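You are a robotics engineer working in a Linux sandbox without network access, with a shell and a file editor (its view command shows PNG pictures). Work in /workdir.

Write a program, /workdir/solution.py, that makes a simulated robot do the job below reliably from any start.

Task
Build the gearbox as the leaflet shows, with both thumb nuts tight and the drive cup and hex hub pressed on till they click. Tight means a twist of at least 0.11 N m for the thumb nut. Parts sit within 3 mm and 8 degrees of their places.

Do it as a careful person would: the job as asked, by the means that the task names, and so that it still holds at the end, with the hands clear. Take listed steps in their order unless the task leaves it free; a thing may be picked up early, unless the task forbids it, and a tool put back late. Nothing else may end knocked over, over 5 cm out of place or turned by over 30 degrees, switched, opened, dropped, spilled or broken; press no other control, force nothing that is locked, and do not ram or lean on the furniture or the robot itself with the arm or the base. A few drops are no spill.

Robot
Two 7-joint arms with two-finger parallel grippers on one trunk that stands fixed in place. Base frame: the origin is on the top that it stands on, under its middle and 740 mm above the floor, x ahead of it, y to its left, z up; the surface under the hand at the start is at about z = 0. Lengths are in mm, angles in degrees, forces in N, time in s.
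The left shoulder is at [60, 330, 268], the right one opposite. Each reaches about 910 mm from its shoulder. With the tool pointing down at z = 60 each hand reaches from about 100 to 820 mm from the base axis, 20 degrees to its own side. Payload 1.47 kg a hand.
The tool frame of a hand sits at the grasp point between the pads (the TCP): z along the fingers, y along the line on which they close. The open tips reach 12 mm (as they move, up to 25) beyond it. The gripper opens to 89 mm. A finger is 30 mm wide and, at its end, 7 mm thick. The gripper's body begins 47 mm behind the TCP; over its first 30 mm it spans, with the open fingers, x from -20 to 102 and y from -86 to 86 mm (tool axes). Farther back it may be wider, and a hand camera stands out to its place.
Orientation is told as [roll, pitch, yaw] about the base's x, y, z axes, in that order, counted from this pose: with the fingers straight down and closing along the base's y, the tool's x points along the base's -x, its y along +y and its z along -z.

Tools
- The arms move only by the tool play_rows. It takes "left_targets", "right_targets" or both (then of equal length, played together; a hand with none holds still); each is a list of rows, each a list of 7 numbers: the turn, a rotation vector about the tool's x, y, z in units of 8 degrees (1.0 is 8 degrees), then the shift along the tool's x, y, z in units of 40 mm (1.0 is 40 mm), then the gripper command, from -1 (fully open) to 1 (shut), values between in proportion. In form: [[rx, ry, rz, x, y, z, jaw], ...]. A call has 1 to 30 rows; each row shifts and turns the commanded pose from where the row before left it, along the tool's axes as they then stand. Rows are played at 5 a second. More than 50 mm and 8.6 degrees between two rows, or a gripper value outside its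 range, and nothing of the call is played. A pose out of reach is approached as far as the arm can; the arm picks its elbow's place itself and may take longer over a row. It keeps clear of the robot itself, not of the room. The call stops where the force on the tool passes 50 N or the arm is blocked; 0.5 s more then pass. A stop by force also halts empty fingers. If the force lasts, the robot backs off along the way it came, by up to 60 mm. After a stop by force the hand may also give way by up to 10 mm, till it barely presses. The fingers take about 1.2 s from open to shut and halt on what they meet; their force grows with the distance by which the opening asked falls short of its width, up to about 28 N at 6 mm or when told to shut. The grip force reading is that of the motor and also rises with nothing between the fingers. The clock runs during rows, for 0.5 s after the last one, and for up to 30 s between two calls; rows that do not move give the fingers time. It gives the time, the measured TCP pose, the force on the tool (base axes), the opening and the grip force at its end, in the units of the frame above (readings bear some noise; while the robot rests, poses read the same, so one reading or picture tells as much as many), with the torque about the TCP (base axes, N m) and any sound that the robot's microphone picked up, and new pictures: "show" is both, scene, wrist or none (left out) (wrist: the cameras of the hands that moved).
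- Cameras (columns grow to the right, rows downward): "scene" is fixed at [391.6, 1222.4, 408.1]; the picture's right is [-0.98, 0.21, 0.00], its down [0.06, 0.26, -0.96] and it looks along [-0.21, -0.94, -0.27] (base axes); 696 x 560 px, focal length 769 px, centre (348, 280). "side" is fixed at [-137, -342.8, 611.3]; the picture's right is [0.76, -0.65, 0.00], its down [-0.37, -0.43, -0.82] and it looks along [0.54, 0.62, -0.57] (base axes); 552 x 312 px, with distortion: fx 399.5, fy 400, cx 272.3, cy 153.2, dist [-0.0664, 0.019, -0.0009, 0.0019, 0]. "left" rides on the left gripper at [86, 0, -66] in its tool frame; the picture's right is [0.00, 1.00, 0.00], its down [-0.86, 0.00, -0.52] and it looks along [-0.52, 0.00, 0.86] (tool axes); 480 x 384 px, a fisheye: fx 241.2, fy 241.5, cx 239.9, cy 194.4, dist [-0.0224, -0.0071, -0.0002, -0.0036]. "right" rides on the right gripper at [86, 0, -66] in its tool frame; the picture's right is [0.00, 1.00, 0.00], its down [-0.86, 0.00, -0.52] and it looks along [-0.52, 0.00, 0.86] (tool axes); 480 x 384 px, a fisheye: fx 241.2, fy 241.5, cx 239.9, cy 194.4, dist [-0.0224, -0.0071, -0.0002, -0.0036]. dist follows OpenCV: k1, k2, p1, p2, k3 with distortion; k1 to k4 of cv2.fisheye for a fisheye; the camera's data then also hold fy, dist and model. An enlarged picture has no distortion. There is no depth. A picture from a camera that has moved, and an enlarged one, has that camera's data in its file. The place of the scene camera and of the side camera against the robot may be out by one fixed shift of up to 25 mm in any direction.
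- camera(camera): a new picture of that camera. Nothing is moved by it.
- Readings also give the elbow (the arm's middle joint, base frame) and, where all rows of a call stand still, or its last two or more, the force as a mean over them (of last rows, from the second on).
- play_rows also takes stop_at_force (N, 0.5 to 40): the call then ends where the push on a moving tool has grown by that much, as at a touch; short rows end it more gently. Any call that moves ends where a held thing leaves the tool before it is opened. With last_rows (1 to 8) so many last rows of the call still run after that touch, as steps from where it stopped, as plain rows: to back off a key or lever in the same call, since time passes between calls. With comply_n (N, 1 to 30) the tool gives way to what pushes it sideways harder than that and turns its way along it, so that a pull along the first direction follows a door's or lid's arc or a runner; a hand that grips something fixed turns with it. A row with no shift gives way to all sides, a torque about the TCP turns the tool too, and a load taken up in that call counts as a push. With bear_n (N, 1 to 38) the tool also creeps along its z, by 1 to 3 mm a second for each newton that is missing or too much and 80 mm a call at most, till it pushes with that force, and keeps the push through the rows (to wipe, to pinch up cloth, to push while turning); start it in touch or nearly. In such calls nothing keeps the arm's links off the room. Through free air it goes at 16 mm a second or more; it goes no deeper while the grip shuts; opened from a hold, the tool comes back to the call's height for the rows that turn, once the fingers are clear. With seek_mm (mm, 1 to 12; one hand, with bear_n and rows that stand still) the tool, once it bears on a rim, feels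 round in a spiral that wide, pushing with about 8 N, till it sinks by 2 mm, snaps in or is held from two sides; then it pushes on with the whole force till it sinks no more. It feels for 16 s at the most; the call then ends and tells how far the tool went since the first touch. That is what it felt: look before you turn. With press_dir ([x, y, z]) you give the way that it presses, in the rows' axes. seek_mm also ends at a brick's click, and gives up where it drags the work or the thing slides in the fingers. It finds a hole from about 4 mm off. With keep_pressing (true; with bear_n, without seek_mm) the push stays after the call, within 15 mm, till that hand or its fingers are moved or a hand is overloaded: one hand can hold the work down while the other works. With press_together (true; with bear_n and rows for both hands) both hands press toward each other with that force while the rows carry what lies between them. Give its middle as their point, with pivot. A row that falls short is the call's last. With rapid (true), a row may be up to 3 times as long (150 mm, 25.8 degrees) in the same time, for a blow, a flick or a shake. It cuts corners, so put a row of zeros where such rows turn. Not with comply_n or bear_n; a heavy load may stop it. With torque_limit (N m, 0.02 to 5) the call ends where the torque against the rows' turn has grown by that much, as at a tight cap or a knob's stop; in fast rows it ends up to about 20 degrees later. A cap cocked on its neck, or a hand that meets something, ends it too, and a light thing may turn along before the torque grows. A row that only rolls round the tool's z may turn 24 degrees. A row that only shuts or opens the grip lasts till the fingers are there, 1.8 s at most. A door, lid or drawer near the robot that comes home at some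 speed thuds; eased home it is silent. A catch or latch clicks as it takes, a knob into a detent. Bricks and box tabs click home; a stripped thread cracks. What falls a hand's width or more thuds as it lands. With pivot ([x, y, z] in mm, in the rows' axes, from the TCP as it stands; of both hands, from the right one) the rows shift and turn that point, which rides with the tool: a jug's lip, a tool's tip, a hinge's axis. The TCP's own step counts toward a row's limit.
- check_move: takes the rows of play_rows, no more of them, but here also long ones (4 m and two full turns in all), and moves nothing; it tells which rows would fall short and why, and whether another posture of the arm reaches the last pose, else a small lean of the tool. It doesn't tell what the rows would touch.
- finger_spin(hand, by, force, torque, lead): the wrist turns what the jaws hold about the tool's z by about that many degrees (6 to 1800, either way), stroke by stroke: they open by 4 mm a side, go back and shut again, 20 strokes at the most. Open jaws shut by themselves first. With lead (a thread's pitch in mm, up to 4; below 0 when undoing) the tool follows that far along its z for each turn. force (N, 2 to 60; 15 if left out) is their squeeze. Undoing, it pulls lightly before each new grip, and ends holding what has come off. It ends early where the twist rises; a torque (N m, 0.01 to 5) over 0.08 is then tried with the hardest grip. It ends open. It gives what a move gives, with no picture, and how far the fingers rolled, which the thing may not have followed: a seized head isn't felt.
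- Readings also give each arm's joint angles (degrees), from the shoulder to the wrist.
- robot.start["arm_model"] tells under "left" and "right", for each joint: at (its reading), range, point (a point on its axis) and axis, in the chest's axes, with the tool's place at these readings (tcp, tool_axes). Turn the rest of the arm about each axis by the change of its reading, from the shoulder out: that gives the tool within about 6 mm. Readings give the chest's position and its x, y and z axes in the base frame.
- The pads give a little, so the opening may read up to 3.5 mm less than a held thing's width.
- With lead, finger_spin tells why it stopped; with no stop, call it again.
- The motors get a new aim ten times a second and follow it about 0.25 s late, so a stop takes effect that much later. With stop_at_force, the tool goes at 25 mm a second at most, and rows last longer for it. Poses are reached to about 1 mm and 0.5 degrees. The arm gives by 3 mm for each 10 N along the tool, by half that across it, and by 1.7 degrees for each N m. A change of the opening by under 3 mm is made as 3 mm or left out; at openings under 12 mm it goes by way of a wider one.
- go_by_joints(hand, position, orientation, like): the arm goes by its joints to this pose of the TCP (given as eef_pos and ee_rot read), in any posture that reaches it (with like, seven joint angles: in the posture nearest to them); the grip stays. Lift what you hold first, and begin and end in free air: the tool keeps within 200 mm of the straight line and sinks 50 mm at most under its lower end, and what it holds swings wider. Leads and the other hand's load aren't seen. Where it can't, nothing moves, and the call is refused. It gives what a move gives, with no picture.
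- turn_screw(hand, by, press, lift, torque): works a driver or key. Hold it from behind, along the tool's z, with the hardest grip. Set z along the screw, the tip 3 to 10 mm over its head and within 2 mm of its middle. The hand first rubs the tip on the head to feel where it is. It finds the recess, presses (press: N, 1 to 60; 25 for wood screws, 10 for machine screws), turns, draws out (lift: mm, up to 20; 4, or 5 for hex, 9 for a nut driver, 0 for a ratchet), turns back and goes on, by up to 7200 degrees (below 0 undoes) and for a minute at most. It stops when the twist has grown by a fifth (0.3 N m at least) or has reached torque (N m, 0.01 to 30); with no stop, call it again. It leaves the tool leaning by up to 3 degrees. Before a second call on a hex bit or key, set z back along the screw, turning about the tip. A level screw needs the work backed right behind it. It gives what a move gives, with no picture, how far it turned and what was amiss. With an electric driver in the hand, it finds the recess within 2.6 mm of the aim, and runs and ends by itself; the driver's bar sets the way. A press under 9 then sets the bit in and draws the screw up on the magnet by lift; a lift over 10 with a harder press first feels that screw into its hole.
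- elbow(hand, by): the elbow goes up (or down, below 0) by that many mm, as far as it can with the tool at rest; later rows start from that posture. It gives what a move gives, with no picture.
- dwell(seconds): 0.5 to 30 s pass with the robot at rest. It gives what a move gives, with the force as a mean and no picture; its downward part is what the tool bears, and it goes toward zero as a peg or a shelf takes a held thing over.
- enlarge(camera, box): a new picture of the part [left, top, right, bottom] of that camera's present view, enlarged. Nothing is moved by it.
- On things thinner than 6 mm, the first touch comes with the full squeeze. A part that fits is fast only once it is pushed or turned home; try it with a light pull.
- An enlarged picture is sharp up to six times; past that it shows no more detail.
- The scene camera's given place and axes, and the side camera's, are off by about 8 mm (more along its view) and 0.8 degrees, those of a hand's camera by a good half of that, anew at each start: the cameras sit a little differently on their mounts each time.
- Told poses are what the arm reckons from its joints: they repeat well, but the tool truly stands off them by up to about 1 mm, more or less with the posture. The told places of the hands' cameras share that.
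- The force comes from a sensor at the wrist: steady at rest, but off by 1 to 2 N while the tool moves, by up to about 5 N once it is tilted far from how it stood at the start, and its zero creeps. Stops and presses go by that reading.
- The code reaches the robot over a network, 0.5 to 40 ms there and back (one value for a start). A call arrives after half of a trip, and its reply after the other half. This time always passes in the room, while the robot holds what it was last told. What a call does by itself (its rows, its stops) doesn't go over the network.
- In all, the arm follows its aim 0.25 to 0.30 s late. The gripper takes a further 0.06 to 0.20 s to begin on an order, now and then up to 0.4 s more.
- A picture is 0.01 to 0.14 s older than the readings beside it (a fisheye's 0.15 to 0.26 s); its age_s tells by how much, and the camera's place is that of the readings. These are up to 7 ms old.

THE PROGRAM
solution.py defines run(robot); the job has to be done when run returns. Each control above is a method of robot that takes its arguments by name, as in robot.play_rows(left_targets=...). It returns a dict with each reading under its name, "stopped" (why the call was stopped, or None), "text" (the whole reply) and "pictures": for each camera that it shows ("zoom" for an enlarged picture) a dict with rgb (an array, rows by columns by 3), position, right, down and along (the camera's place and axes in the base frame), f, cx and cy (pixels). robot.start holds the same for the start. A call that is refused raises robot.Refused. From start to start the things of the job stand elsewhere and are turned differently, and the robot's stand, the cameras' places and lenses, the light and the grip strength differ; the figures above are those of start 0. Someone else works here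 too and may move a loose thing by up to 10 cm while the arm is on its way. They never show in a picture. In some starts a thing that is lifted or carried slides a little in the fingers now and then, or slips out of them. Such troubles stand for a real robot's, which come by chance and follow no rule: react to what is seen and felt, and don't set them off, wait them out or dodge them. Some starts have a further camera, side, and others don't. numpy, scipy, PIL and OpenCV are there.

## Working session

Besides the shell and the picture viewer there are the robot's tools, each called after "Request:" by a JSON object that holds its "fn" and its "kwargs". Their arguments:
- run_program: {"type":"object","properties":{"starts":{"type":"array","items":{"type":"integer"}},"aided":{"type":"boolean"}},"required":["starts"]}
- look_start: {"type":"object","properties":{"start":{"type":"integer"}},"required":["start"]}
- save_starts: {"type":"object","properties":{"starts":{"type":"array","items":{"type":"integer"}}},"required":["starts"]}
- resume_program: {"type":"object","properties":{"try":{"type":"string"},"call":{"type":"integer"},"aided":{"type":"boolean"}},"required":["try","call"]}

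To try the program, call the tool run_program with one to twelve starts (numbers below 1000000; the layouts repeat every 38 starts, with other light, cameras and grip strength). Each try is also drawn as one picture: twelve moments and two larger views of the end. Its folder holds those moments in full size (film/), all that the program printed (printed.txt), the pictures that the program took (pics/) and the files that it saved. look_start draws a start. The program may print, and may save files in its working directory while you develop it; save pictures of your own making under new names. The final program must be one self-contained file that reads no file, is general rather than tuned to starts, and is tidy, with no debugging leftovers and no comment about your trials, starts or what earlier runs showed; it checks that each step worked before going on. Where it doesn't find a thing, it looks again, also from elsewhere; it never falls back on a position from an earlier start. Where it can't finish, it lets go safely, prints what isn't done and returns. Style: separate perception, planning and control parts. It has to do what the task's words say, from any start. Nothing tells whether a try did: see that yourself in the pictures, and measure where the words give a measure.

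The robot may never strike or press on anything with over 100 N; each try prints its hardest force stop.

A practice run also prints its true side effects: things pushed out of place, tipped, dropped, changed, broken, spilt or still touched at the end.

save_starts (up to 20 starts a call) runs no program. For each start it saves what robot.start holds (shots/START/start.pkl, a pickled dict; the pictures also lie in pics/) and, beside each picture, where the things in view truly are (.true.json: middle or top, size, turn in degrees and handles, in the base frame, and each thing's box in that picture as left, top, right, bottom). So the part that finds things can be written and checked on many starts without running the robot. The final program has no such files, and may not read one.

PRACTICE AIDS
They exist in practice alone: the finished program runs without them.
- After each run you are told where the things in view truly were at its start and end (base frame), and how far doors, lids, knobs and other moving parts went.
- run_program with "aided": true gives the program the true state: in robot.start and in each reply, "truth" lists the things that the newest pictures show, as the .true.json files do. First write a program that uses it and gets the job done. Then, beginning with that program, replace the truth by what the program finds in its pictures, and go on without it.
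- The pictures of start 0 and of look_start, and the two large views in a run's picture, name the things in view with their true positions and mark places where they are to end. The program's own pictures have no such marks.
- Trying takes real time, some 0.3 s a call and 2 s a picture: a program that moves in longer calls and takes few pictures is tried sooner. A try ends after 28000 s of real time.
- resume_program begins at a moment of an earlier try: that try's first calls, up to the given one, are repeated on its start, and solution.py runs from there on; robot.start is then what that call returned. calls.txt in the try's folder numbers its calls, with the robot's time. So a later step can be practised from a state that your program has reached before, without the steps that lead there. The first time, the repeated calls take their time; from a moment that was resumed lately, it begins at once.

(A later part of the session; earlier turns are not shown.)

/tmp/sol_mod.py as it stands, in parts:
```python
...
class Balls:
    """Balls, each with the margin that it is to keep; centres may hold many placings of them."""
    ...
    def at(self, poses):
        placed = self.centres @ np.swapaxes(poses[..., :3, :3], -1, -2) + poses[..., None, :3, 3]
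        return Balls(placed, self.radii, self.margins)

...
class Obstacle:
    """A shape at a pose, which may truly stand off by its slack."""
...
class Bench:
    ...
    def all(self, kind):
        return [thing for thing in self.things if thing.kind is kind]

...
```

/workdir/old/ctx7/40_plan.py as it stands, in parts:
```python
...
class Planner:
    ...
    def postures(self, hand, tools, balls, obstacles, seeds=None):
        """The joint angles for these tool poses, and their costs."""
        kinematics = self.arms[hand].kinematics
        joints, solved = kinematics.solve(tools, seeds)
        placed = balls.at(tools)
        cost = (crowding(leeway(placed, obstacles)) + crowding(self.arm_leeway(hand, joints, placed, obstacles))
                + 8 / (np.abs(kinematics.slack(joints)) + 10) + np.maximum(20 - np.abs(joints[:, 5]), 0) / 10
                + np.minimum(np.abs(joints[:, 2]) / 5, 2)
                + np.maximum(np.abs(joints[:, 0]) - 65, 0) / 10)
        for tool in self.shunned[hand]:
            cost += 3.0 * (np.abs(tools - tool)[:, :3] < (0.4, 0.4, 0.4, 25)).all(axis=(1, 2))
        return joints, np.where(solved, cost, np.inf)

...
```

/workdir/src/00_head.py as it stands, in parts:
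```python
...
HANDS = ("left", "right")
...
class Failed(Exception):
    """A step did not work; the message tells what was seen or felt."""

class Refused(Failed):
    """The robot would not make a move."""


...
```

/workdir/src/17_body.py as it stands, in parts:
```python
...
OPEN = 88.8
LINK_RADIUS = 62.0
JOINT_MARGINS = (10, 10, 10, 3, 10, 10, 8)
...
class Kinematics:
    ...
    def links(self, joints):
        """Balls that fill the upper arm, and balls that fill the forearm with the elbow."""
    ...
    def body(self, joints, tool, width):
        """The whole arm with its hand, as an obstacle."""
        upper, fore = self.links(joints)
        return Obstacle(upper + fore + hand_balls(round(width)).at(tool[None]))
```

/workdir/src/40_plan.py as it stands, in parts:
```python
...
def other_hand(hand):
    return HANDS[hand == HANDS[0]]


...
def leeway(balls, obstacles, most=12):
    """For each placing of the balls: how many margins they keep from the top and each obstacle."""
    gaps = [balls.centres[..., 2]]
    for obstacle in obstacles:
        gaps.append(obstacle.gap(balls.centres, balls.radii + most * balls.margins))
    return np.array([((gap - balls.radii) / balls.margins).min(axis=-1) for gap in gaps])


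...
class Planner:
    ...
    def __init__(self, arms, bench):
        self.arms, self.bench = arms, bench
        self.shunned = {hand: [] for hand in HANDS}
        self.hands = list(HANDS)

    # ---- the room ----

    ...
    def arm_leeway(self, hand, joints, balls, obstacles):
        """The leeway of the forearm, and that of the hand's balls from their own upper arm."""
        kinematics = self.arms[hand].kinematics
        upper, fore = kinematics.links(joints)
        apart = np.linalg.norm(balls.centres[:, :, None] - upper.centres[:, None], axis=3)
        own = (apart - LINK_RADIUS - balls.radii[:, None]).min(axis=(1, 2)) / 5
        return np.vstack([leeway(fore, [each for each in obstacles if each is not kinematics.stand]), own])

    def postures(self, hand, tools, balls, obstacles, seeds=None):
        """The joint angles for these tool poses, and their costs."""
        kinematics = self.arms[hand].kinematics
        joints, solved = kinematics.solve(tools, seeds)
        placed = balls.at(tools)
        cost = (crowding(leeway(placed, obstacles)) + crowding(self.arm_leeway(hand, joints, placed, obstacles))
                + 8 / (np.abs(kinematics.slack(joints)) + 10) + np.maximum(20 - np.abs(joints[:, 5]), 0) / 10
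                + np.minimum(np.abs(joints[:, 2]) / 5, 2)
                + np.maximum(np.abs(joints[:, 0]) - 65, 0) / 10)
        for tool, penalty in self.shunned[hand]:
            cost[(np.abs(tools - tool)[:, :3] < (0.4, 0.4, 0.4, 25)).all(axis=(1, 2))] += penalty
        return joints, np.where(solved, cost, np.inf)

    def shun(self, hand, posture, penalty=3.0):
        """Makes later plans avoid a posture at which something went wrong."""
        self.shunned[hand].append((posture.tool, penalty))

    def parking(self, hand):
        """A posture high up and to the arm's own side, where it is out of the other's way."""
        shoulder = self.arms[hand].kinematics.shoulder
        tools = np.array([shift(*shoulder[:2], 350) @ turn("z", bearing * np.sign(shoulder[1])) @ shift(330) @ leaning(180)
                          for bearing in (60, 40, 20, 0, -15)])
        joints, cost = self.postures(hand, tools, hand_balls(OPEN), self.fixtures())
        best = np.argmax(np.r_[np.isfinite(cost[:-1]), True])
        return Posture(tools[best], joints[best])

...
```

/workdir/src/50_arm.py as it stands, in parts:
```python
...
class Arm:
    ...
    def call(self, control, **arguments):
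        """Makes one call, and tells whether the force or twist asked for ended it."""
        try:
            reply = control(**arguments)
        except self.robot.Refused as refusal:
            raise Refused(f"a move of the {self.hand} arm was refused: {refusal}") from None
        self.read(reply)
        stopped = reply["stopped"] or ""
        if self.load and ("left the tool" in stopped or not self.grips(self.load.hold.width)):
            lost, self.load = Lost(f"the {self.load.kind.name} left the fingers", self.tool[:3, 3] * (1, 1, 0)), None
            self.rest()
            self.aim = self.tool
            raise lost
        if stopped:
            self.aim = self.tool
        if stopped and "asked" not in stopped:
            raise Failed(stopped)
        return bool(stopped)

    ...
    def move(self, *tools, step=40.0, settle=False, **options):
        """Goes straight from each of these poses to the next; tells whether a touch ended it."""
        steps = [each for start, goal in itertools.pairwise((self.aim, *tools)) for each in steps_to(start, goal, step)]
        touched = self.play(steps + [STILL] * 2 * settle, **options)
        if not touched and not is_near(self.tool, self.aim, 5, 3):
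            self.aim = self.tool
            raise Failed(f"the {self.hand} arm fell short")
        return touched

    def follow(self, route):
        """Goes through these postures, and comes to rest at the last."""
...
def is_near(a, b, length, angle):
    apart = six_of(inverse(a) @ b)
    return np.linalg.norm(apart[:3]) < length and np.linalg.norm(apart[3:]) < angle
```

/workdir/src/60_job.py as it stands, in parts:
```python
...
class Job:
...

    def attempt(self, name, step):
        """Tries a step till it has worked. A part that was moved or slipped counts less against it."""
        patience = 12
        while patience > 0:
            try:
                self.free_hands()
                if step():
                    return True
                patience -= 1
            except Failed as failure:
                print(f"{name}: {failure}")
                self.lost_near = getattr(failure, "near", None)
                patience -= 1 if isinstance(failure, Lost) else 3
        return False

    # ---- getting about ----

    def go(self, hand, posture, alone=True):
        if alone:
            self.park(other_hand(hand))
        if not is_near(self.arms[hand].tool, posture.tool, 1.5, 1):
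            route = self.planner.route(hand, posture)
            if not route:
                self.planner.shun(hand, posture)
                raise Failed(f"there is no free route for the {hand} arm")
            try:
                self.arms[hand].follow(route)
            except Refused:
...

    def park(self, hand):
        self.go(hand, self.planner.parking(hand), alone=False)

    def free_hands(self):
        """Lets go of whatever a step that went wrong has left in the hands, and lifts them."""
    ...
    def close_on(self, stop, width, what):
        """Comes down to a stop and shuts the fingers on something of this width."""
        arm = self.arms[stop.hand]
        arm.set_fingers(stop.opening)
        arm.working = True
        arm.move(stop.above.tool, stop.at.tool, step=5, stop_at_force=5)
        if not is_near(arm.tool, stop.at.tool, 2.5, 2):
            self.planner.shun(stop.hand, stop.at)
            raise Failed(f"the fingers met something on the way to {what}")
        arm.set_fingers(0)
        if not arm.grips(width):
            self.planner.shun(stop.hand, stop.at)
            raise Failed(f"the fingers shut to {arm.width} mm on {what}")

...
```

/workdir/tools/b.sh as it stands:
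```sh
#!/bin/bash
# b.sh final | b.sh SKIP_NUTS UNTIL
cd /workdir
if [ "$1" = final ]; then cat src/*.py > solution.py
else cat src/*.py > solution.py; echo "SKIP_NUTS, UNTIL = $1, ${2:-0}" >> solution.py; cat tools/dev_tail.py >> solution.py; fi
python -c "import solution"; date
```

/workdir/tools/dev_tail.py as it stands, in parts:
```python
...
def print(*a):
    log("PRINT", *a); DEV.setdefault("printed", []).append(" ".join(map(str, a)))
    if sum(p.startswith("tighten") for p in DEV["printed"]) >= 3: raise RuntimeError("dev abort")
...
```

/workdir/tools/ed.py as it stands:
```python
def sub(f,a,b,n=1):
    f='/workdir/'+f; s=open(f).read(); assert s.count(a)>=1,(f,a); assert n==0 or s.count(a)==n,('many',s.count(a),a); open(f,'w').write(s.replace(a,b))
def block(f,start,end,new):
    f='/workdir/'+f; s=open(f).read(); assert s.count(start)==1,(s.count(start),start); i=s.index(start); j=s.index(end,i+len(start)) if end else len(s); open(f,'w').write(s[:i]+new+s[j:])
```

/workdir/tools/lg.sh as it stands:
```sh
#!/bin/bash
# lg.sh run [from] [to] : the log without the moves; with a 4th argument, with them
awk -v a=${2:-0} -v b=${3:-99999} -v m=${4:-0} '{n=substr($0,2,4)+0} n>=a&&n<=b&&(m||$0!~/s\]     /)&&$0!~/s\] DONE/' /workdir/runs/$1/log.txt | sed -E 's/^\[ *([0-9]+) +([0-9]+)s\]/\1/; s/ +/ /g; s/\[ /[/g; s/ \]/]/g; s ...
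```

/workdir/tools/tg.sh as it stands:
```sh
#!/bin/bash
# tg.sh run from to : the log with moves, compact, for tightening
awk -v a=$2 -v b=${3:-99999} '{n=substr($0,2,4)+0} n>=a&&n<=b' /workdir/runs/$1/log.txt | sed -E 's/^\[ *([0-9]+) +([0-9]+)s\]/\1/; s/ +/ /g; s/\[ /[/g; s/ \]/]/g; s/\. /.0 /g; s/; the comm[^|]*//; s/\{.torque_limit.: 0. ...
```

```bash
cd /workdir && python - <<'E'
import sys; sys.path.insert(0,'tools')
from ed import *
sub('src/00_head.py','''class Refused(Failed):
    """The robot would not make a move."""
''','''class Balked(Failed):
    """Something went wrong at this pose of a hand; if joints are given, the robot refused to take them."""

    def __init__(self, message, hand, tool, joints=None):
        super().__init__(message)
        self.hand, self.tool, self.joints = hand, tool, joints
''')
sub('src/50_arm.py','''            raise Refused(f"a move of the {self.hand} arm was refused: {refusal}") from None
''','''            raise Balked(f"a move of the {self.hand} arm was refused: {refusal}",
                         self.hand, self.aim, arguments.get("like")) from None
''')
sub('src/50_arm.py','raise Failed(stopped)','raise Balked(stopped, self.hand, self.tool)')
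sub('src/50_arm.py','''raise Failed(f"the {self.hand} arm fell short")''','''raise Balked(f"the {self.hand} arm fell short", self.hand, tools[-1])''')
block('src/60_job.py','    def attempt(self, name, step):','    def park(self','''    def attempt(self, name, step):
        """Tries a step till it has worked, and learns from each try that has not."""
        self.planner.forgive()
        for _ in range(14):
            try:
                self.free_hands()
                if step():
                    return True
            except Failed as failure:
                print(f"{name}: {failure}")
                self.lost_near = failure.near if isinstance(failure, Lost) else None
                if isinstance(failure, Balked):
                    self.planner.shun(failure.hand, failure.tool, failure.joints)
        return False

    # ---- getting about ----

    def go(self, hand, posture, alone=True):
        if alone:
            self.park(other_hand(hand))
        if not is_near(self.arms[hand].tool, posture.tool, 1.5, 1):
            route = self.planner.route(hand, posture)
            if not route:
                raise Balked(f"there is no free route for the {hand} arm", hand, posture.tool)
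            self.arms[hand].follow(route)

''')
sub('src/60_job.py','''            self.planner.shun(stop.hand, stop.at)
            raise Failed(f"the fingers met something on the way to {what}")''','''            raise Balked(f"the fingers met something on the way to {what}", stop.hand, stop.at.tool)''')
sub('src/60_job.py','''            self.planner.shun(stop.hand, stop.at)
            raise Failed(f"the fingers shut to {arm.width} mm on {what}")''','''            raise Balked(f"the fingers shut to {arm.width} mm on {what}", stop.hand, stop.at.tool)''')
sub('src/40_plan.py','''        self.shunned = {hand: [] for hand in HANDS}
        self.hands = list(HANDS)
''','''        self.hands = list(HANDS)
        self.forgive()
''')
sub('src/40_plan.py','''        for tool, penalty in self.shunned[hand]:
            cost[(np.abs(tools - tool)[:, :3] < (0.4, 0.4, 0.4, 25)).all(axis=(1, 2))] += penalty
''','''        for tool in self.shunned[hand]:
            cost += 3.0 * (np.abs(tools - tool)[:, :3] < (0.4, 0.4, 0.4, 25)).all(axis=(1, 2))
''')
block('src/40_plan.py','    def shun(self, hand','    def parking(','''    def shun(self, hand, tool, refused=None):
        """Makes later plans avoid a pose, and keep the wrist from where these refused joints would have it."""
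        if refused is None:
            self.shunned[hand].append(tool)
        else:
            self.barred[hand].append(self.arms[hand].kinematics.links(refused)[1].centres[0, 0])

    def forgive(self):
        self.shunned, self.barred = ({hand: [] for hand in HANDS} for _ in range(2))

''')
sub('src/40_plan.py','''        return np.vstack([leeway(fore, [each for each in obstacles if each is not kinematics.stand]), own])
''','''        barred = [np.linalg.norm(fore.centres[:, 0] - wrist, axis=1) / 25 for wrist in self.barred[hand]]
        return np.vstack([leeway(fore, [each for each in obstacles if each is not kinematics.stand]), own, *barred])
''')
sub('src/17_body.py','''        return Obstacle(upper + fore''','''        upper = Balls(upper.centres, upper.radii + SHOULDER_ROOM, upper.margins)
        return Obstacle(upper + fore''')
sub('src/17_body.py','LINK_RADIUS = 62.0','LINK_RADIUS, SHOULDER_ROOM = 62.0, 34.0')
sub('src/17_body.py','"""The whole arm with its hand, as an obstacle."""','"""The whole arm with its hand, as an obstacle, with the room that the robot keeps round its shoulder."""')
E
grep -n "shun" src/*.py tools/*.py | grep -v "^src/40"; time bash tools/m2.sh 3 0 12 22 26 32 1 16
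```

```text
src/60_job.py:40:                    self.planner.shun(failure.hand, failure.tool, failure.joints)
0 34s calls 284 swings 66 bear:l30>30 bear:l30>30 nut:l15>15 gear:r35 arc216 gear:l35 arc180 bear:l30>30 cup:l30>REST90 cup:r30>60 hub:r43>45
22 29s calls 294 swings 79 base:l15>REST0 nut:l15>15 gear:l35 arc264 gear:r35 arc204 cup:l30>60 hub:r43>45
32 20s calls 290 swings 79 bear:l30>30 gear:r35 arc240 nut:r60>60 gear:l35 arc156 bear:l30>30 bear:l30>30 cup:r45>45 hub:r58>30
16 32s calls 300 swings 83 base:l0>REST0 bear:l30>30 bear:l30>30 gear:l15>15 gear:l30>30 gear:l35 arc240 gear:l60 arc240 bear:l30>30 cup:l30>60 hub:l28>60
fit the drive cup: there is no free route for the right arm
3 26s calls 317 swings 92 bear:l30>30 bear:l30>30 gear:l15>15 gear:l30>30 gear:r35 arc228 gear:l60 arc264 bear:l30>30 bear:l30>30 bear:l30>30 cup:r45>REST90 cup:r45>45 hub:l28>60
12 31s calls 304 swings 81 base:l0>REST0 gear:r50 arc216 gear:r35 arc216 cup:r60>REST90 cup:r45>45 hub:r28>60
26 20s calls 281 swings 72 gear:r15>15 gear:l50 arc264 gear:r50 arc228 cup:r30>60 hub:r30>REST88 hub:r43>45
1 17s calls 287 swings 82 gear:l8>30 cove:l15>15 gear:r35 arc216 gear:r50 arc216 cup:r30>60 hub:l28>60
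real	1m54.893s
user	3m22.262s
sys	0m0.670s
```

```bash
cd /workdir && tools/b.sh 0 0
```

```text
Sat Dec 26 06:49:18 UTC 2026
```

Request:
{"fn": "run_program", "kwargs": {"starts": [79,80]}}

```text
start 79: the program ran to its end; ended at 873 s after 558 calls; force stops 0; side effects: none; picture: runs/027_start79/film.png
truly, at the start (base frame, mm): gearbox base middle [271.0, 96.0, 27.0], turned -115.0 degrees; skate bearing middle [120.0, 249.0, 17.0], turned -89.0 degrees; skate bearing middle [121.0, 207.0, 17.0], turned -89.0 degrees; skate bearing middle [122.0, 165.0, 17.0], turned -89.0 degrees; skate bearing middle [162.0, 250.0, 17.0], turned -89.0 degrees; skate bearing middle [163.0, 208.0, 17.0], turned -89.0 degrees; skate bearing middle [164.0, 166.0, 17.0], turned -89.0 degrees; input gear middle [81.0, 38.0, 28.0], turned -112.0 degrees; cluster gear middle [12.0, 149.0, 21.0], turned -88.0 degrees; output gear middle [309.0, -275.0, 28.0], turned 113.0 degrees; gearbox cover middle [335.0, 297.0, 16.0], turned -84.0 degrees; thumb nut middle [323.0, -191.0, 7.0], turned -80.0 degrees; thumb nut middle [347.0, -21.0, 7.0], turned 28.0 degrees; drive cup middle [33.0, -139.0, 8.0], turned -94.0 degrees; hex hub middle [298.0, -142.0, 8.0], turned -156.0 degrees; leaflet middle [529.0, 34.0, 133.0], turned -91.0 degrees
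truly, at the end (base frame, mm): gearbox base middle [273.0, 97.0, 27.0], turned -117.0 degrees; skate bearing middle [119.0, 249.0, 17.0], turned -89.0 degrees; skate bearing middle [288.0, 127.0, 41.0], turned -147.0 degrees; skate bearing middle [260.0, 71.0, 9.0], turned -46.0 degrees; skate bearing middle [251.0, -64.0, 4.0], turned 118.0 degrees; skate bearing middle [274.0, 100.0, 9.0], turned -59.0 degrees; skate bearing middle [288.0, 127.0, 9.0], turned -136.0 degrees; input gear middle [288.0, 127.0, 33.0], turned -158.0 degrees; cluster gear middle [274.0, 100.0, 26.0], turned 168.0 degrees; output gear middle [260.0, 71.0, 33.0], turned 22.0 degrees; gearbox cover middle [273.0, 96.0, 26.0], turned -117.0 degrees; thumb nut middle [245.0, 40.0, 49.0], turned -136.0 degrees; thumb nut middle [301.0, 153.0, 49.0], turned 34.0 degrees; drive cup middle [33.0, -139.0, 8.0], turned -94.0 degrees; hex hub middle [298.0, -142.0, 8.0], turned -156.0 degrees; shock body middle [200.0, 670.0, 75.0], turned -90.0 degrees
2170s 558 calls; 19 troubles; fit the middle bearing in the cover: the left arm fell short Not done: fit the middle bearing in the cover; fit the OUT bearing in the cover; fit the drive cup; press the

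start 80: the program ran to its end; ended at 1031 s after 614 calls; force stops 0; side effects: none; picture: runs/027_start80/film.png
truly, at the start (base frame, mm): gearbox base middle [414.0, -74.0, 27.0], turned 31.0 degrees; skate bearing middle [123.0, 179.0, 17.0], turned -78.0 degrees; skate bearing middle [131.0, 138.0, 17.0], turned -78.0 degrees; skate bearing middle [140.0, 97.0, 17.0], turned -78.0 degrees; skate bearing middle [164.0, 188.0, 17.0], turned -78.0 degrees; skate bearing middle [172.0, 147.0, 17.0], turned -78.0 degrees; skate bearing middle [181.0, 106.0, 17.0], turned -78.0 degrees; input gear middle [264.0, 131.0, 28.0], turned -58.0 degrees; cluster gear middle [298.0, -143.0, 20.0], turned -53.0 degrees; output gear middle [167.0, -250.0, 28.0], turned -137.0 degrees; gearbox cover middle [440.0, 206.0, 16.0], turned 84.0 degrees; thumb nut middle [387.0, -168.0, 7.0], turned -45.0 degrees; thumb nut middle [410.0, -260.0, 7.0], turned 60.0 degrees; drive cup middle [81.0, -64.0, 8.0], turned -131.0 degrees; hex hub middle [369.0, 22.0, 8.0], turned -3.0 degrees; leaflet middle [622.0, -10.0, 133.0], turned -89.0 degrees
truly, at the end (base frame, mm): gearbox base middle [417.0, -73.0, 27.0], turned 29.0 degrees; skate bearing middle [442.0, -60.0, 41.0], turned 44.0 degrees; skate bearing middle [387.0, -89.0, 41.0], turned 7.0 degrees; skate bearing middle [414.0, -74.0, 9.0], turned -136.0 degrees; skate bearing middle [414.0, -75.0, 41.0], turned 172.0 degrees; skate bearing middle [442.0, -59.0, 9.0], turned -168.0 degrees; skate bearing middle [387.0, -89.0, 9.0], turned 18.0 degrees; input gear middle [387.0, -89.0, 33.0], turned -29.0 degrees; cluster gear middle [414.0, -74.0, 26.0], turned -49.0 degrees; output gear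 middle [441.0, -60.0, 33.0], turned 177.0 degrees; gearbox cover middle [417.0, -73.0, 26.0], turned 29.0 degrees; thumb nut middle [362.0, -103.0, 49.0], turned -112.0 degrees; thumb nut middle [472.0, -43.0, 49.0], turned -69.0 degrees; drive cup middle [387.0, -89.0, 58.0], turned -7.0 degrees; hex hub middle [441.0, -60.0, 57.0], turned 31.0 degrees; shock body middle [300.0, 670.0, 75.0], turned -90.0 degrees
2657s 614 calls; 11 troubles; fit the hex hub: the hex hub does not show in the fingers The gearbox is built.
```

```bash
cd /workdir; for r in 027_start79 027_start80; do echo == $r; grep "PRINT\|STEP" runs/$r/log.txt | sed -E 's/^\[ *([0-9]+) +([0-9]+)s\]/\1 \2s/' | cut -c1-140; done
```

```text
== 027_start79
2 2s STEP find the kit
66 118s STEP bring the base within both hands' reach
66 119s STEP fit the IN bearing in the base
84 155s STEP fit the middle bearing in the base
103 192s STEP fit the OUT bearing in the base
124 242s PRINT the OUT bearing in the base did not go in
133 264s STEP fit the input gear
150 306s STEP fit the cluster gear
160 335s PRINT fit the cluster gear: the cluster gear does not show in the fingers
183 385s STEP fit the output gear
203 435s STEP fit the cover
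226 491s STEP fit the IN thumb nut
243 540s STEP tighten the IN thumb nut
296 1137s STEP fit the OUT thumb nut
306 1162s PRINT fit the OUT thumb nut: the thumb nut does not show in the fingers
327 1225s STEP tighten the OUT thumb nut
382 1772s STEP fit the IN bearing in the cover
397 1809s PRINT fit the IN bearing in the cover: the bearing does not show in the fingers
422 1887s PRINT the IN bearing in the cover did not go in
437 1931s STEP fit the middle bearing in the cover
443 1941s PRINT fit the middle bearing in the cover: the left arm fell short
451 1954s PRINT fit the middle bearing in the cover: the left arm fell short
459 1969s PRINT fit the middle bearing in the cover: the left arm fell short
467 1985s PRINT fit the middle bearing in the cover: the left arm fell short
475 2000s PRINT fit the middle bearing in the cover: the left arm fell short
483 2013s PRINT fit the middle bearing in the cover: the left arm fell short
492 2033s PRINT fit the middle bearing in the cover: the left arm fell short
501 2052s PRINT fit the middle bearing in the cover: the left arm fell short
509 2068s PRINT fit the middle bearing in the cover: the left arm fell short
518 2086s PRINT fit the middle bearing in the cover: the left arm fell short
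527 2106s PRINT fit the middle bearing in the cover: the left arm fell short
535 2120s PRINT fit the middle bearing in the cover: the left arm fell short
544 2142s PRINT fit the middle bearing in the cover: the left arm fell short
553 2160s PRINT fit the middle bearing in the cover: the left arm fell short
553 2160s STEP take the hands away
558 2170s PRINT Not done: fit the middle bearing in the cover; fit the OUT bearing in the cover; fit the drive cup; press the drive cup home
== 027_start80
2 2s STEP find the kit
61 108s STEP bring the base within both hands' reach
61 109s STEP fit the IN bearing in the base
82 157s STEP fit the middle bearing in the base
100 197s STEP fit the OUT bearing in the base
118 242s STEP fit the input gear
135 279s STEP fit the cluster gear
146 301s PRINT fit the cluster gear: the cluster gear does not show in the fingers
167 351s STEP fit the output gear
180 382s PRINT fit the output gear: the output gear does not show in the fingers
196 417s PRINT fit the output gear: the output gear does not show in the fingers
217 464s STEP fit the cover
238 525s STEP fit the IN thumb nut
255 575s STEP tighten the IN thumb nut
301 1194s STEP fit the OUT thumb nut
319 1249s STEP tighten the OUT thumb nut
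368 1849s STEP fit the IN bearing in the cover
387 1910s STEP fit the middle bearing in the cover
406 1962s STEP fit the OUT bearing in the cover
416 1988s PRINT fit the OUT bearing in the cover: the bearing is not where it was
422 2005s PRINT fit the OUT bearing in the cover: the bearing is not where it was
441 2080s STEP fit the drive cup
479 2224s PRINT fit the drive cup: the drive cup does not stand in its place
496 2266s PRINT fit the drive cup: the drive cup does not show in the fingers
513 2306s PRINT fit the drive cup: the drive cup does not show in the fingers
527 2344s PRINT fit the drive cup: the drive cup does not show in the fingers
548 2421s STEP press the drive cup home
560 2475s STEP fit the hex hub
566 2495s PRINT fit the hex hub: the hex hub is not where it was
576 2519s PRINT fit the hex hub: the hex hub does not show in the fingers
600 2599s STEP press the hex hub home
612 2653s STEP take the hands away
614 2657s PRINT The gearbox is built.
```

View /workdir/runs/027_start80/film.png

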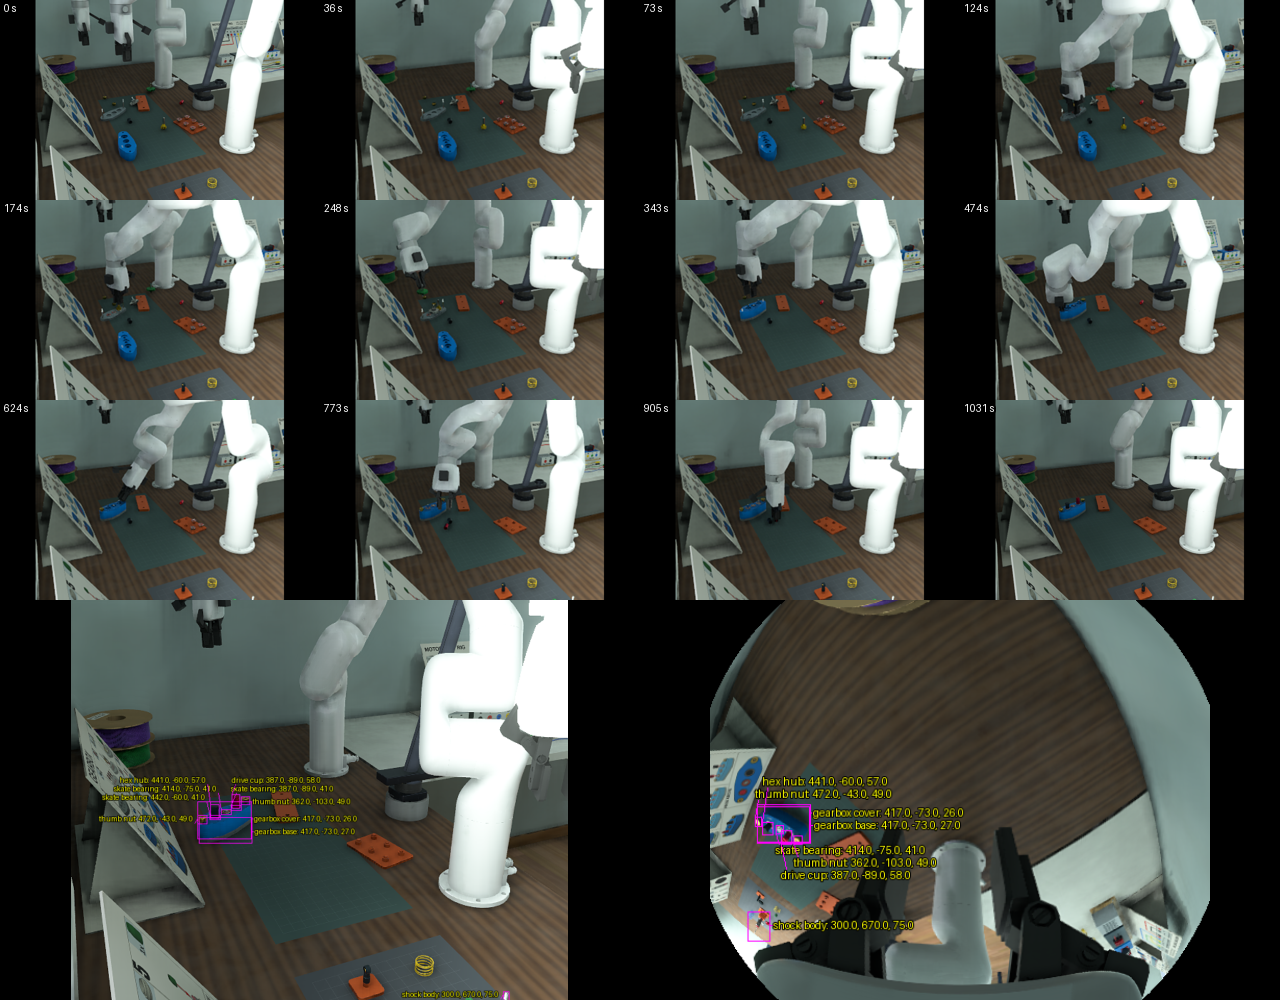

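```bash
cd /workdir && for r in 027_start79 027_start80; do tools/tg.sh $r 240 385 | awk '/ [lr] 3 .*\|/{for(i=1;i<=NF;i++) if($i=="Tz") printf "%s ", $(i+1); next} / TL /{printf "%s", /STOP/?"STOP ":"s"; next} /seated.*nut|close_on the (gearbox|thumb)/{print ""; print substr($0,1,100)}' ; echo; done; tools/lg.sh 027_start80 548 612 1 | grep -v "go_by" | sed -n '1,14p;52,70p'
```

```text
243 seated IN thumb nut 46.4 0.73 [0.1 0.2 46.4] t0.3

251 close_on the gearbox right [246.7 36.8 73.2] lean 35 cost 1.9

258 close_on the thumb nut left [300.2 152.7 76.4] lean 0 cost 0.5
sssssssssSTOP 0.07 0.09 0.09 0.12 0.19 0.15 0.14 0.01 0.08 0.17 
296 seated IN thumb nut 42.37 0.76 [0.0 -0.1 42.4] t0.4

300 close_on the thumb nut right [322.6 -191.8 29.9] lean 0 cost 0.6

314 close_on the thumb nut right [339.2 0.2 29.9] lean 0 cost 0.5

327 seated OUT thumb nut 46.92 0.70 [0.0 -0.4 46.9] t0.5

334 close_on the gearbox left [308.9 161.6 73.3] lean 60 cost 3.1

341 close_on the thumb nut right [248.4 38.0 76.4] lean 0 cost 0.2
ssssssssSTOP 0.09 0.06 0.08 0.13 0.14 0.13 0.12 0.02 0.1 0.17 0.14 0.09 0.09 0.17 
382 seated OUT thumb nut 41.76 0.70 [-0.0 -0.4 41.8] t0.3


242 close_on the thumb nut left [386.9 -168.0 29.9] lean 0 cost 0.4

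255 seated IN thumb nut 47.5 0.68 [0.0 -0.2 47.5] t0.2

259 close_on the gearbox left [468.6 -40.4 73.1] lean 35 cost 1.9

265 close_on the thumb nut right [359.6 -107.0 76.1] lean 0 cost 0.5
ssssssssssssssSTOP 0.01 0.12 0.14 0.16 0.12 0.08 0.11 0.16 
301 seated IN thumb nut 42.34 0.78 [0.0 0.1 42.3] t0.4

305 close_on the thumb nut left [410.3 -260.1 29.9] lean 0 cost 0.4

319 seated OUT thumb nut 48.13 0.67 [-0.2 0.7 48.1] t0.2

323 close_on the gearbox left [355.1 -104.9 76.2] lean 35 cost 1.6

328 close_on the thumb nut right [468.1 -43.0 76.4] lean 0 cost 0.5
sssssssssssssSTOP 0.01 0.11 0.08 0.09 0.09 0.17 0.11 0.07 0.01 0.14 
368 seated OUT thumb nut 43.0 0.70 [-0.0 0.0 43.] t0.1

548 seated drive cup 52.62 0.58 [1.0 0.5 52.6] t0.0
548 STEP press the drive cup home
549 play_ r 1 [384.7 -92.8 169.7] [0.4 -0.6 150.] w 0.0 F [0.4 0.3 0.] Tz 0.01 1s 
550 play_ r 1 [385.5 -90.5 170.7] [0.4 -0.1 150.] w 0.0 F [0.7 0.6 0.2] Tz 0.02 1s 
552 measure base r 0.66 [410.9 -75.9 -0.4] t0.7 h29.1 moved [0.1 -0.1 0.]
553 play_ r 14 {'saf': 4} [384.2 -91.1 110.7] [0.4 -0.1 150.] w 0.0 F [1.0 0.4 0.3] Tz 0.02 6s 
554 play_ r 9 {'saf': 4} [385.2 -91.0 101.5] [0.4 -0.1 150.] w 0.0 F [0.6 0.3 0.5] Tz 0.02 8s stopped in row 8 (right hand): FORCE; the 
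555 play_ r 8 {'bear_n': 15} [386.6 -89.3 99.7] [0.1 0.1 149.9] w 0.0 F [-1.1 -2.2 15.4] Tz 0.02 12s 
556 play_ r 8 {'bear_n': 25} [387.2 -89.3 95.2] [-0.1 0.1 150.] w 0.0 F [-4.1 -3.7 23.4] Tz 0.01 13s ['heard: snap']
557 play_ r 7 [384.3 -91.5 142.5] [0.1 0.0 150.] w 0.0 F [1.0 0.2 0.1] Tz 0.0 4s 
558 play_ r 1 [384.6 -91.5 142.4] [0.1 -0.2 150.] w 40.0 F [1.1 0.2 -0.2] Tz 0.02 1s 
559 measure base r 0.67 [412.1 -74.6 -0.5] t0.8 h29.1 moved [1.2 1.4 -0.1]
560 seated drive cup 44.93 0.64 [0.4 0.2 44.9] t0.1
560 STEP fit the hex hub
607 play_ r 8 {'bear_n': 15} [441.9 -59.9 97.3] [0.4 -0.2 -45.] w 0.0 F [-1.4 -2.0 14.8] Tz 0.01 11s 
608 play_ r 8 {'bear_n': 25} [442.7 -59.3 92.9] [0.5 -0.1 -45.] w 0.0 F [-4.8 -4.3 25.1] Tz 0.03 14s ['heard: snap']
609 play_ r 7 [439.8 -61.2 139.8] [-0.2 0.1 -45.] w 0.0 F [0.6 0.4 0.3] Tz 0.01 7s 
610 play_ r 1 [439.8 -61.2 139.7] [-0.2 0.1 -45.] w 40.0 F [0.8 0.3 0.2] Tz 0.02 2s 
611 measure base r 0.70 [413.9 -75.1 -0.3] t0.3 h29.2 moved [1.3 1.4 -0.]
612 seated hex hub 43.28 0.54 [-0.3 -0.1 43.3] t0.2
612 STEP take the hands away
```

```bash
cd /workdir && cat tools/ov.py; for r in 027_start79 027_start80; do grep " load " runs/$r/log.txt | sed -E 's/^\[ *([0-9]+) +([0-9]+)s\]/\1/; s/ +/ /g; s/raw.used//' | cut -c1-100 | paste - - ; done; cat src/30_eyes.py
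```

```text
import sys,glob,cv2,numpy as np
run=sys.argv[1]; cols=int(sys.argv[2]); size=int(sys.argv[3])
fs=[f for a in sys.argv[4:] for f in sorted(glob.glob(f'/workdir/runs/{run}/ov/{int(a):04d}_*'))]
ims=[]
for f in fs:
    i=cv2.imread(f); s=size/max(i.shape[:2]); i=cv2.resize(i,None,fx=s,fy=s,interpolation=cv2.INTER_AREA)
    i=np.pad(i,((0,size-i.shape[0]),(0,size-i.shape[1]),(0,0))); cv2.putText(i,f.split('/')[-1][:-4],(4,16),0,0.5,(0,255,255),1); ims.append(i)
while len(ims)%cols: ims.append(np.zeros_like(ims[0]))
cv2.imwrite('/workdir/v/a.png',np.vstack([np.hstack(ims[k:k+cols]) for k in range(0,len(ims),cols)]))
77 load bearing 0.86  [-0.9 -0.3 0.2] [-0.1 -0.2 -0.5] 0.2	95 load bearing 0.85  [-0.4 0. -0. ] [-0.2 0. -0.2] 0.2
119 load bearing 0.82  [-1.4 0.1 0.9] [-0.5 0.1 0.2] 0.7	126 load bearing 0.83  [-1.1 -0.1 0.9] [-0.5 -0. 0.4] 0.3
143 load input gear 0.61  [ 1. -0.6 -0.3] [ 0.3 -0.4 0.6] 0.7	160 load cluster gear 0.34 None
176 load cluster gear 0.63  [-0.1 0.2 0.5] [-0. 0.1 0.4] 0.4	196 load output gear 0.65  [-1.5 -0.6 -0.2] [-0.3 -0.4 -1.5] 0.4
218 load cover 0.68  [ 0. -0. 1.] [ 0. -0. 1.] 0.4	236 load thumb nut 0.86  [-1.6 0.3 1.9] [-0.3 0.3 0.6] 0.4
306 load thumb nut 0.36 None	320 load thumb nut 0.81  [-1.3 -0.2 1. ] [-0.2 -0.2 -0. ] 0.3
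393 load bearing 0.40  [5.5 0.2 1.3] [3.6 0.1 3.8] 28.1	397 load bearing 0.35 None
416 load bearing 0.81  [ 0.2 -0.3 0.8] [ 0.3 -0.2 0.6] 0.4	426 load bearing 0.79  [ 0. -0.4 -0. ] [ 0. -0.2 -0. ] 11.7
430 load bearing 0.81  [ 1.3 -0.1 -1.4] [ 0.2 -0.1 -0.1] 0.8	
75 load bearing 0.52  [-10.2 -0. 9.4] [-6.8 -0.1 6.1] 5.9	93 load bearing 0.85  [-0.9 0.6 0.2] [-0.1 0.4 -0.5] 0.2
111 load bearing 0.77  [-2.1 0.2 1. ] [-0.4 0.2 -0.5] 1.1	128 load input gear 0.73  [ 0.4 0.3 -0.8] [ 0.1 0.2 -0.4] 0.6
146 load cluster gear 0.37 None	160 load cluster gear 0.65  [-0.2 0.1 -0.6] [-0. 0. -0.8] 0.1
180 load output gear 0.28 None	196 load output gear 0.28 None
210 load output gear 0.67  [-0.4 -0.6 0.8] [-0.1 -0.4 0.4] 0.2	230 load cover 0.69  [ 0.3 0.3 -0. ] [0. 0.2 0.3] 0.5
248 load thumb nut 0.79  [ 0.3 0.4 -0.7] [ 0. 0.2 -0.5] 0.5	311 load thumb nut 0.80  [-0.3 0.6 -0. ] [-0. 0.3 -0.3] 0.3
379 load bearing 0.83  [-1.6 -0.1 2. ] [-0.2 -0.1 0.3] 0.8	398 load bearing 0.75  [-1.6 0.2 1.7] [-0.2 0.1 0.1] 0.3
432 load bearing 0.82  [ 1.2 0.3 -1.5] [ 0.1 0.3 -0.2] 0.3	464 load drive cup 0.60  [-1. -0.2 -0.5] [-1.6 -0.1 0.5] 0.5
496 load drive cup 0.28 None	513 load drive cup 0.25 None
527 load drive cup 0.30 None	541 load drive cup 0.55  [-0.5 -0.7 1.2] [-0. -0.5 0.8] 0.2
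576 load hex hub 0.36 None	592 load hex hub 0.52  [0.9 0.1 0.4] [0.6 0.1 0.6] 0.8
RESTING = Doubt((4, 4, 0.7), (1, 1, 6))
ROUGH = Doubt((5, 5, 4), (1.5, 1.5, 6))
ASKEW = Doubt((5, 5, 5), (10, 10, 10))


def in_the_way(obstacles, eye, points):
    """For each point, whether any of these obstacles stands between it and the eye."""
    along = np.linspace(45, np.linalg.norm(points - eye, axis=1) - 10, 80, axis=1)
    samples = eye + unit(points - eye)[:, None] * along[..., None]
    return np.any([(obstacle.gap(samples, 3) < 3).any(axis=1) for obstacle in obstacles], axis=0)


def guesses_along(kind, eye, point, support, attitudes):
    """Poses in which a part rests at this height, with its heart on the line from the eye to a point."""
    guesses = []
    for tilt, yaw in attitudes:
        resting = kind.resting(tilt, yaw, support * UP)
        heart = apply(resting, kind.heart)
        guesses.append(pose(on_ray(eye, point, heart[2]) - heart) @ resting)
    return guesses


def same_spin(kind, found, guess):
    """The found pose, of a round part turned about its axis to be most like the guess."""
    if not kind.round:
        return found
    return pose(found[:3, 3], turn_onto(guess[:3, 2], found[:3, 2]) @ guess[:3, :3])


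def likeliest(kind, seen, guess, eye):
    """The pose of a part in the fingers, from where it is seen and where it was gripped.

    A picture tells the distance of a small part poorly, and a part slides down rather than aside.
    """
    middle = apply(guess, kind.shape.middle)
    offset, ray = apply(seen, kind.shape.middle) - middle, unit(middle - eye)
    slide = (0.3 + np.linalg.norm(offset) / 10) ** 2 * np.eye(3) + 3.0 ** 2 * np.outer(UP, UP)
    blur = 0.3 ** 2 * np.eye(3) + 1.5 ** 2 * np.outer(ray, ray)
    return pose(slide @ np.linalg.solve(slide + blur, offset) - offset) @ seen


def camera_correction(sightings):
    """How a camera sits off its told place, from views of one thing that stands level on the bench.

    Each sighting is the told pose of the camera, and the thing's pose in the camera's frame.
    """
    seen = sightings[0][0] @ sightings[0][1]
    level = shift(*seen[:2, 3]) @ turn("z", heading(seen[:3, 0]))

    def misses(x):
        thing = level @ nudge(x[6:])
        return np.concatenate(
            [six_of(inverse(thing) @ told @ nudge(x[:6]) @ local) / (0.25, 0.25, 0.6, 0.4, 0.4, 0.15)
             for told, local in sightings] + [x / (4, 4, 7, 0.35, 0.35, 0.35, 99, 99, 0.4, 0.1, 0.1, 99)])

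    best = least_squares(misses, np.zeros(12))
    return nudge(best.x[:6]), level @ nudge(best.x[6:]), float(np.abs(best.fun).max())


class Eyes:
    """The cameras on the hands. What they see is noted on the bench."""

    def __init__(self, robot, arms, bench):
        self.robot, self.arms, self.bench = robot, arms, bench
        self.corrections = {}

    def view(self, hand, picture):
        return View(picture, self.corrections.get(hand, np.eye(4)))

    def wide(self, hand):
        return self.view(hand, self.robot.camera(camera=hand)["pictures"][hand])

    def close(self, hand, point, radius):
        """An enlarged view of what lies within this radius of a point."""
        arm = self.arms[hand]
        local = apply(inverse(arm.tool @ arm.mount @ self.corrections.get(hand, np.eye(4))), point)
        middle, half = arm.lens.pixels(local), arm.lens.focal[0] * radius / np.linalg.norm(local)
        if not arm.lens.inside(middle, -half / 2):
            raise Failed(f"the {hand} camera does not look that way")
        box = np.clip([middle - half, middle + half], 0, (arm.lens.width, arm.lens.height))
        return self.view(hand, self.robot.enlarge(camera=hand, box=box.ravel().tolist())["pictures"]["zoom"])

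    def blockers(self, view, point, radius, but=None):
        """The fingers, and the known things that may hide part of what lies round this point."""
        shapes = [each for arm in self.arms.values() for each in arm.shapes()]
        shapes += [(self.bench.model(thing.kind).plain, thing.pose) for thing in self.bench.things if thing is not but]
        way = unit(point - view.eye)
        return [(shape, where) for shape, where in shapes
                if np.linalg.norm(np.cross(apply(where, shape.middle) - view.eye, way)) < shape.size + radius]

    def doubt(self, hand):
        return RESTING if hand in self.corrections else ROUGH

    # ---- finding things ----

    def find_leaflets(self, hand):
        view = self.wide(hand)
        for leaflet in Chart(view).leaflets():
            same = [distance(leaflet[:3, 3], other[:3, 3]) < LEAFLET_WIDTH / 2 for other in self.bench.leaflets]
            if not any(same):
                self.bench.leaflets.append(leaflet)
            elif abs(leaflet[1, 3] - view.eye[1]) < 290:
                self.bench.leaflets[same.index(True)] = leaflet

    def search(self, hand, kinds, askew=False):
        """Looks from where the hand stands for what is missing of these kinds."""
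        chart = Chart(self.wide(hand))
        for kind in kinds:
            doubtful = []
            for spot in self.open_spots(chart, kind)[:self.bench.missing(kind) + 3]:
                if self.bench.missing(kind):
                    alike = [other for other in KINDS if other.colour is kind.colour and self.bench.missing(other)]
                    thing = self.identify(hand, alike, on_ray(chart.eye, spot, 10.0), askew)
                    (self.bench.note if thing.score > CERTAIN else doubtful.append)(thing)
            for thing in sorted(doubtful, key=lambda thing: -thing.score):
                self.bench.note(thing)

    def open_spots(self, chart, kind):
        """The chart's spots for this kind that are not accounted for by anything known."""
        spots = chart.spots(self.bench.model(kind)) if self.bench.missing(kind) else np.empty((0, 3))
        if self.bench.base or self.bench.span:
            low, high = self.bench.span or [self.bench.heart(self.bench.base)[1] + way * 350 for way in (-1, 1)]
            spots = spots[(spots[:, 1] > low - 250) & (spots[:, 1] < high + 200)]
        known = [Obstacle(thing.kind.plain, thing.pose, -2.0) for thing in self.bench.things
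                 if thing.kind.round or thing.kind.colour is kind.colour]
        known += [Obstacle(kind.plain, self.bench.base.pose @ seat.pose(z)) for seat, z in self.bench.built.items()
                  if seat.kind is kind and self.bench.base]
        robot = [each for arm in self.arms.values() for each in (arm.body(), arm.kinematics.stand)]
        spots = spots[:60]
        return spots[~in_the_way(known + robot + self.bench.furniture(), chart.eye, spots)] if len(spots) else spots

    def identify(self, hand, kinds, point, askew):
        """The thing of one of these kinds that best matches what shows near a point."""
        size = max(self.bench.model(kind).shape.size for kind in kinds)
        reach = 9 + size / 4 + 9 * (hand not in self.corrections)
        radius = max(62, 1.15 * size + reach)
        view = self.close(hand, point, radius)
        blockers = self.blockers(view, point, radius)
        things = []
        for kind in kinds:
            model = self.bench.model(kind)
            fit = self.fit_resting(hand, view, kind, point, reach, orientations(model, model.rests), blockers)
            if fit.score < SURE and askew:
                fit = best_of([fit, self.fit_askew(view, kind, point, reach, blockers)])
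            if fit.score > 0.7 * SURE:
                again = recognise(view, model, [fit.pose], reach / 2, self.doubt(hand), blockers)
                fit = best_of([fit, self.weighed(view, kind, again)])
            fit = self.maybe_askew(view, model, fit, blockers)
            things.append(Thing(kind, fit.pose, fit.score))
        return best_of(things)

    def weighed(self, view, kind, fit):
        """The fit, marked down if a small part cannot rest there or does not show its colour there."""
        if not kind.round:
            return fit
        off_colour = fit.score < CERTAIN and colour_share(view, kind, fit.pose) < 0.4
        return Fit(fit.pose, fit.score / (1 + off_colour) - 0.02 * np.clip(self.bench.misfit(kind, fit.pose) - 1, 0, 5))

    def fit_resting(self, hand, view, kind, point, reach, attitudes, blockers):
        if hand not in self.corrections and len(attitudes) < 10:
            supports = (-7.0, 0.0, 7.0)
        else:
            supports = self.bench.supports(kind, view.eye, point)
        return self.fit_on(supports, view, kind, point, reach, attitudes, self.doubt(hand), blockers)

    def fit_askew(self, view, kind, point, reach, blockers):
        attitudes = list(itertools.product(range(12, 180 if kind.round else 40, 15), range(0, 360, 18)))
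        supports = self.bench.supports(kind, view.eye, point)[:2]
        return self.fit_on(supports, view, kind, point, reach, attitudes, ASKEW, blockers)

    def fit_on(self, supports, view, kind, point, reach, attitudes, doubt, blockers):
        """The best fit of a part that rests at one of these heights, with one of these tilts and yaws."""
        model = self.bench.model(kind)
        fits = [recognise(view, model, guesses_along(model, view.eye, point, support, attitudes), reach, doubt, blockers)
                for support in supports]
        return best_of([self.weighed(view, kind, fit) for fit in fits])

    @staticmethod
    def maybe_askew(view, model, fit, blockers):
        """The fit, or one that is free to lean and to lie higher if that is clearly better."""
        if fit.score < 0.5 * SURE:
            return fit
        free = fit_shape(view, model.shape, fit.pose, ASKEW, blockers, model.round)
        return free if free.score > fit.score + 0.08 else fit

    # ---- measuring known things ----

    def measure(self, hand, thing):
        """Gives a close view of a known thing, and the best fit near its noted pose."""
        model, heart = self.bench.model(thing.kind), self.bench.heart(thing)
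        radius = max(50, model.shape.size + 15)
        view = self.close(hand, heart, radius)
        blockers = self.blockers(view, heart, radius, thing)
        axis = thing.pose[:3, 2 if model.round else 0]
        tilt = min(model.rests, key=lambda rest: abs(rest - tilt_of(thing.pose)))
        attitudes = [(tilt, heading(axis) + off) for off in ((0, -5, 5) if tilt % 180 or not model.round else (0,))]
        fit = self.fit_resting(hand, view, thing.kind, heart, 16 if thing.kind is BASE else 12, attitudes, blockers)
        if fit.score < SURE or abs(tilt - tilt_of(thing.pose)) > 4:
            fit = best_of([fit, recognise(view, model, [thing.pose], 12, ASKEW, blockers)])
        return view, self.maybe_askew(view, model, fit, blockers)

    def confirm(self, hand, thing):
        """Notes where a known thing now stands, and tells whether it shows near its noted pose."""
        _, fit = self.measure(hand, thing)
        moved = distance(apply(fit.pose, self.bench.model(thing.kind).heart), self.bench.heart(thing))
        if fit.score > SURE and moved > 7:
            thing.pose = fit.pose
            _, fit = self.measure(hand, thing)
        if fit.score > SURE:
            thing.pose = fit.pose
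        return fit.score > SURE

    def check(self, hand, thing):
        """Makes sure where a known thing stands. If it has gone, looks round for it."""
        if not self.confirm(hand, thing):
            self.bench.forget(thing)
            self.search(hand, [thing.kind])
            raise Lost(f"the {thing.kind.name} is not where it was", self.bench.heart(thing))

    def check_rack(self, hand, rack):
        """Notes where a rack now stands, if it shows anywhere."""
        if not self.confirm(hand, rack):
            self.bench.things.remove(rack)
            self.search(hand, [rack.kind])
            if self.bench.missing(rack.kind):
                self.bench.things.append(rack)

    def check_load(self, hand):
        """Gives the pose in which the part lies in the fingers, or None if it does not show there."""
        arm = self.arms[hand]
        model, hold = arm.load.model, arm.load.hold
        guess = arm.tool @ inverse(hold.tool)
        view = self.close(hand, apply(guess, model.shape.middle), max(42, model.shape.size + 10))
        blockers = fingers(arm.tool, hold.width)
        pads = arm.tool @ shift(z=tip_reach(hold.width) - 6)
        doubt = Doubt((1.5, 1.5, 0.5), (0.7, 0.7, 3), arm.tool[:3, [2, 0, 1]])
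        for swings, reach in (((0,), 4), (range(-36, 37, 6), 14)):
            guesses = [pads @ turn("y", swing) @ inverse(pads) @ guess for swing in swings]
            fit = recognise(view, model, guesses, reach, doubt, blockers)
            if fit.score > SURE + 0.1 * (len(swings) == 1):
                return likeliest(model, same_spin(model, fit.pose, guess), guess, view.eye)
        return None

    def seated_height(self, hand, seat):
        """The height at which the part that is noted in this seat stands there, or None if it doesn't."""
        base, noted = self.bench.base, self.bench.built[seat]
        guess = base.pose @ seat.pose(noted)
        middle = apply(guess, seat.kind.shape.middle)
        view = self.close(hand, middle, max(45, seat.kind.shape.size + 12))
        blockers = self.blockers(view, middle, 20, base) + [(self.bench.stack(without=seat), base.pose)]
        across = unit(np.cross(middle - view.eye, UP))
        sliding = Doubt((3, 0.6, 0.3), (3, 1.5, 1.5), np.column_stack([UP, across, np.cross(UP, across)]))
        fit = recognise(view, seat.kind, [guess], 7, sliding, blockers)
        found = inverse(base.pose) @ fit.pose
        centred = np.hypot(*(apply(found, seat.kind.heart) - apply(seat.pose(), seat.kind.heart))[:2]) < 2.0
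        return found[2, 3] if fit.score > 0.8 * SURE and centred and tilt_of(found) < 6 else None

    # ---- the cameras' own places ----

    def sight_base(self, hand):
        """One sighting of the base: the view, the fitted pose, and what may hide a part of it."""
        view, fit = self.measure(hand, self.bench.base)
        return (view, fit.pose, self.blockers(view, fit.pose[:3, 3], 80, self.bench.base)) if fit.score > SURE else None

    def calibrate(self, hand, sightings):
        """Works out how the camera sits on its mount, and where the base stands."""
        views, poses, blockers = zip(*sightings)
        for _ in range(3):
            fits = [recognise(view, self.bench.assembly, [guess], 3, ROUGH, hiding)
                    for view, guess, hiding in zip(views, poses, blockers)]
            correction, base, miss = camera_correction([(view.told, inverse(view.pose) @ fit.pose)
                                                        for view, fit in zip(views, fits)])
            poses = [base] * len(views)
            for view in views:
                view.pose = view.told @ correction
        if miss > 5:
            raise Lost("the views of the base do not agree", base[:3, 3])
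        self.corrections[hand], self.bench.base.pose = correction, base
```

```bash
cd /workdir && python tools/ov.py 027_start80 4 320 75 146 180 196 496 513 527 576 && cp v/a.png v/b.png && python tools/ov.py 027_start79 4 320 160 306 393 397 && python - <<'E'
import cv2,numpy as np
cv2.imwrite('/workdir/v/a.png',np.vstack([cv2.imread('/workdir/v/b.png'),cv2.imread('/workdir/v/a.png')]))
E
```

```text
(no output)
```

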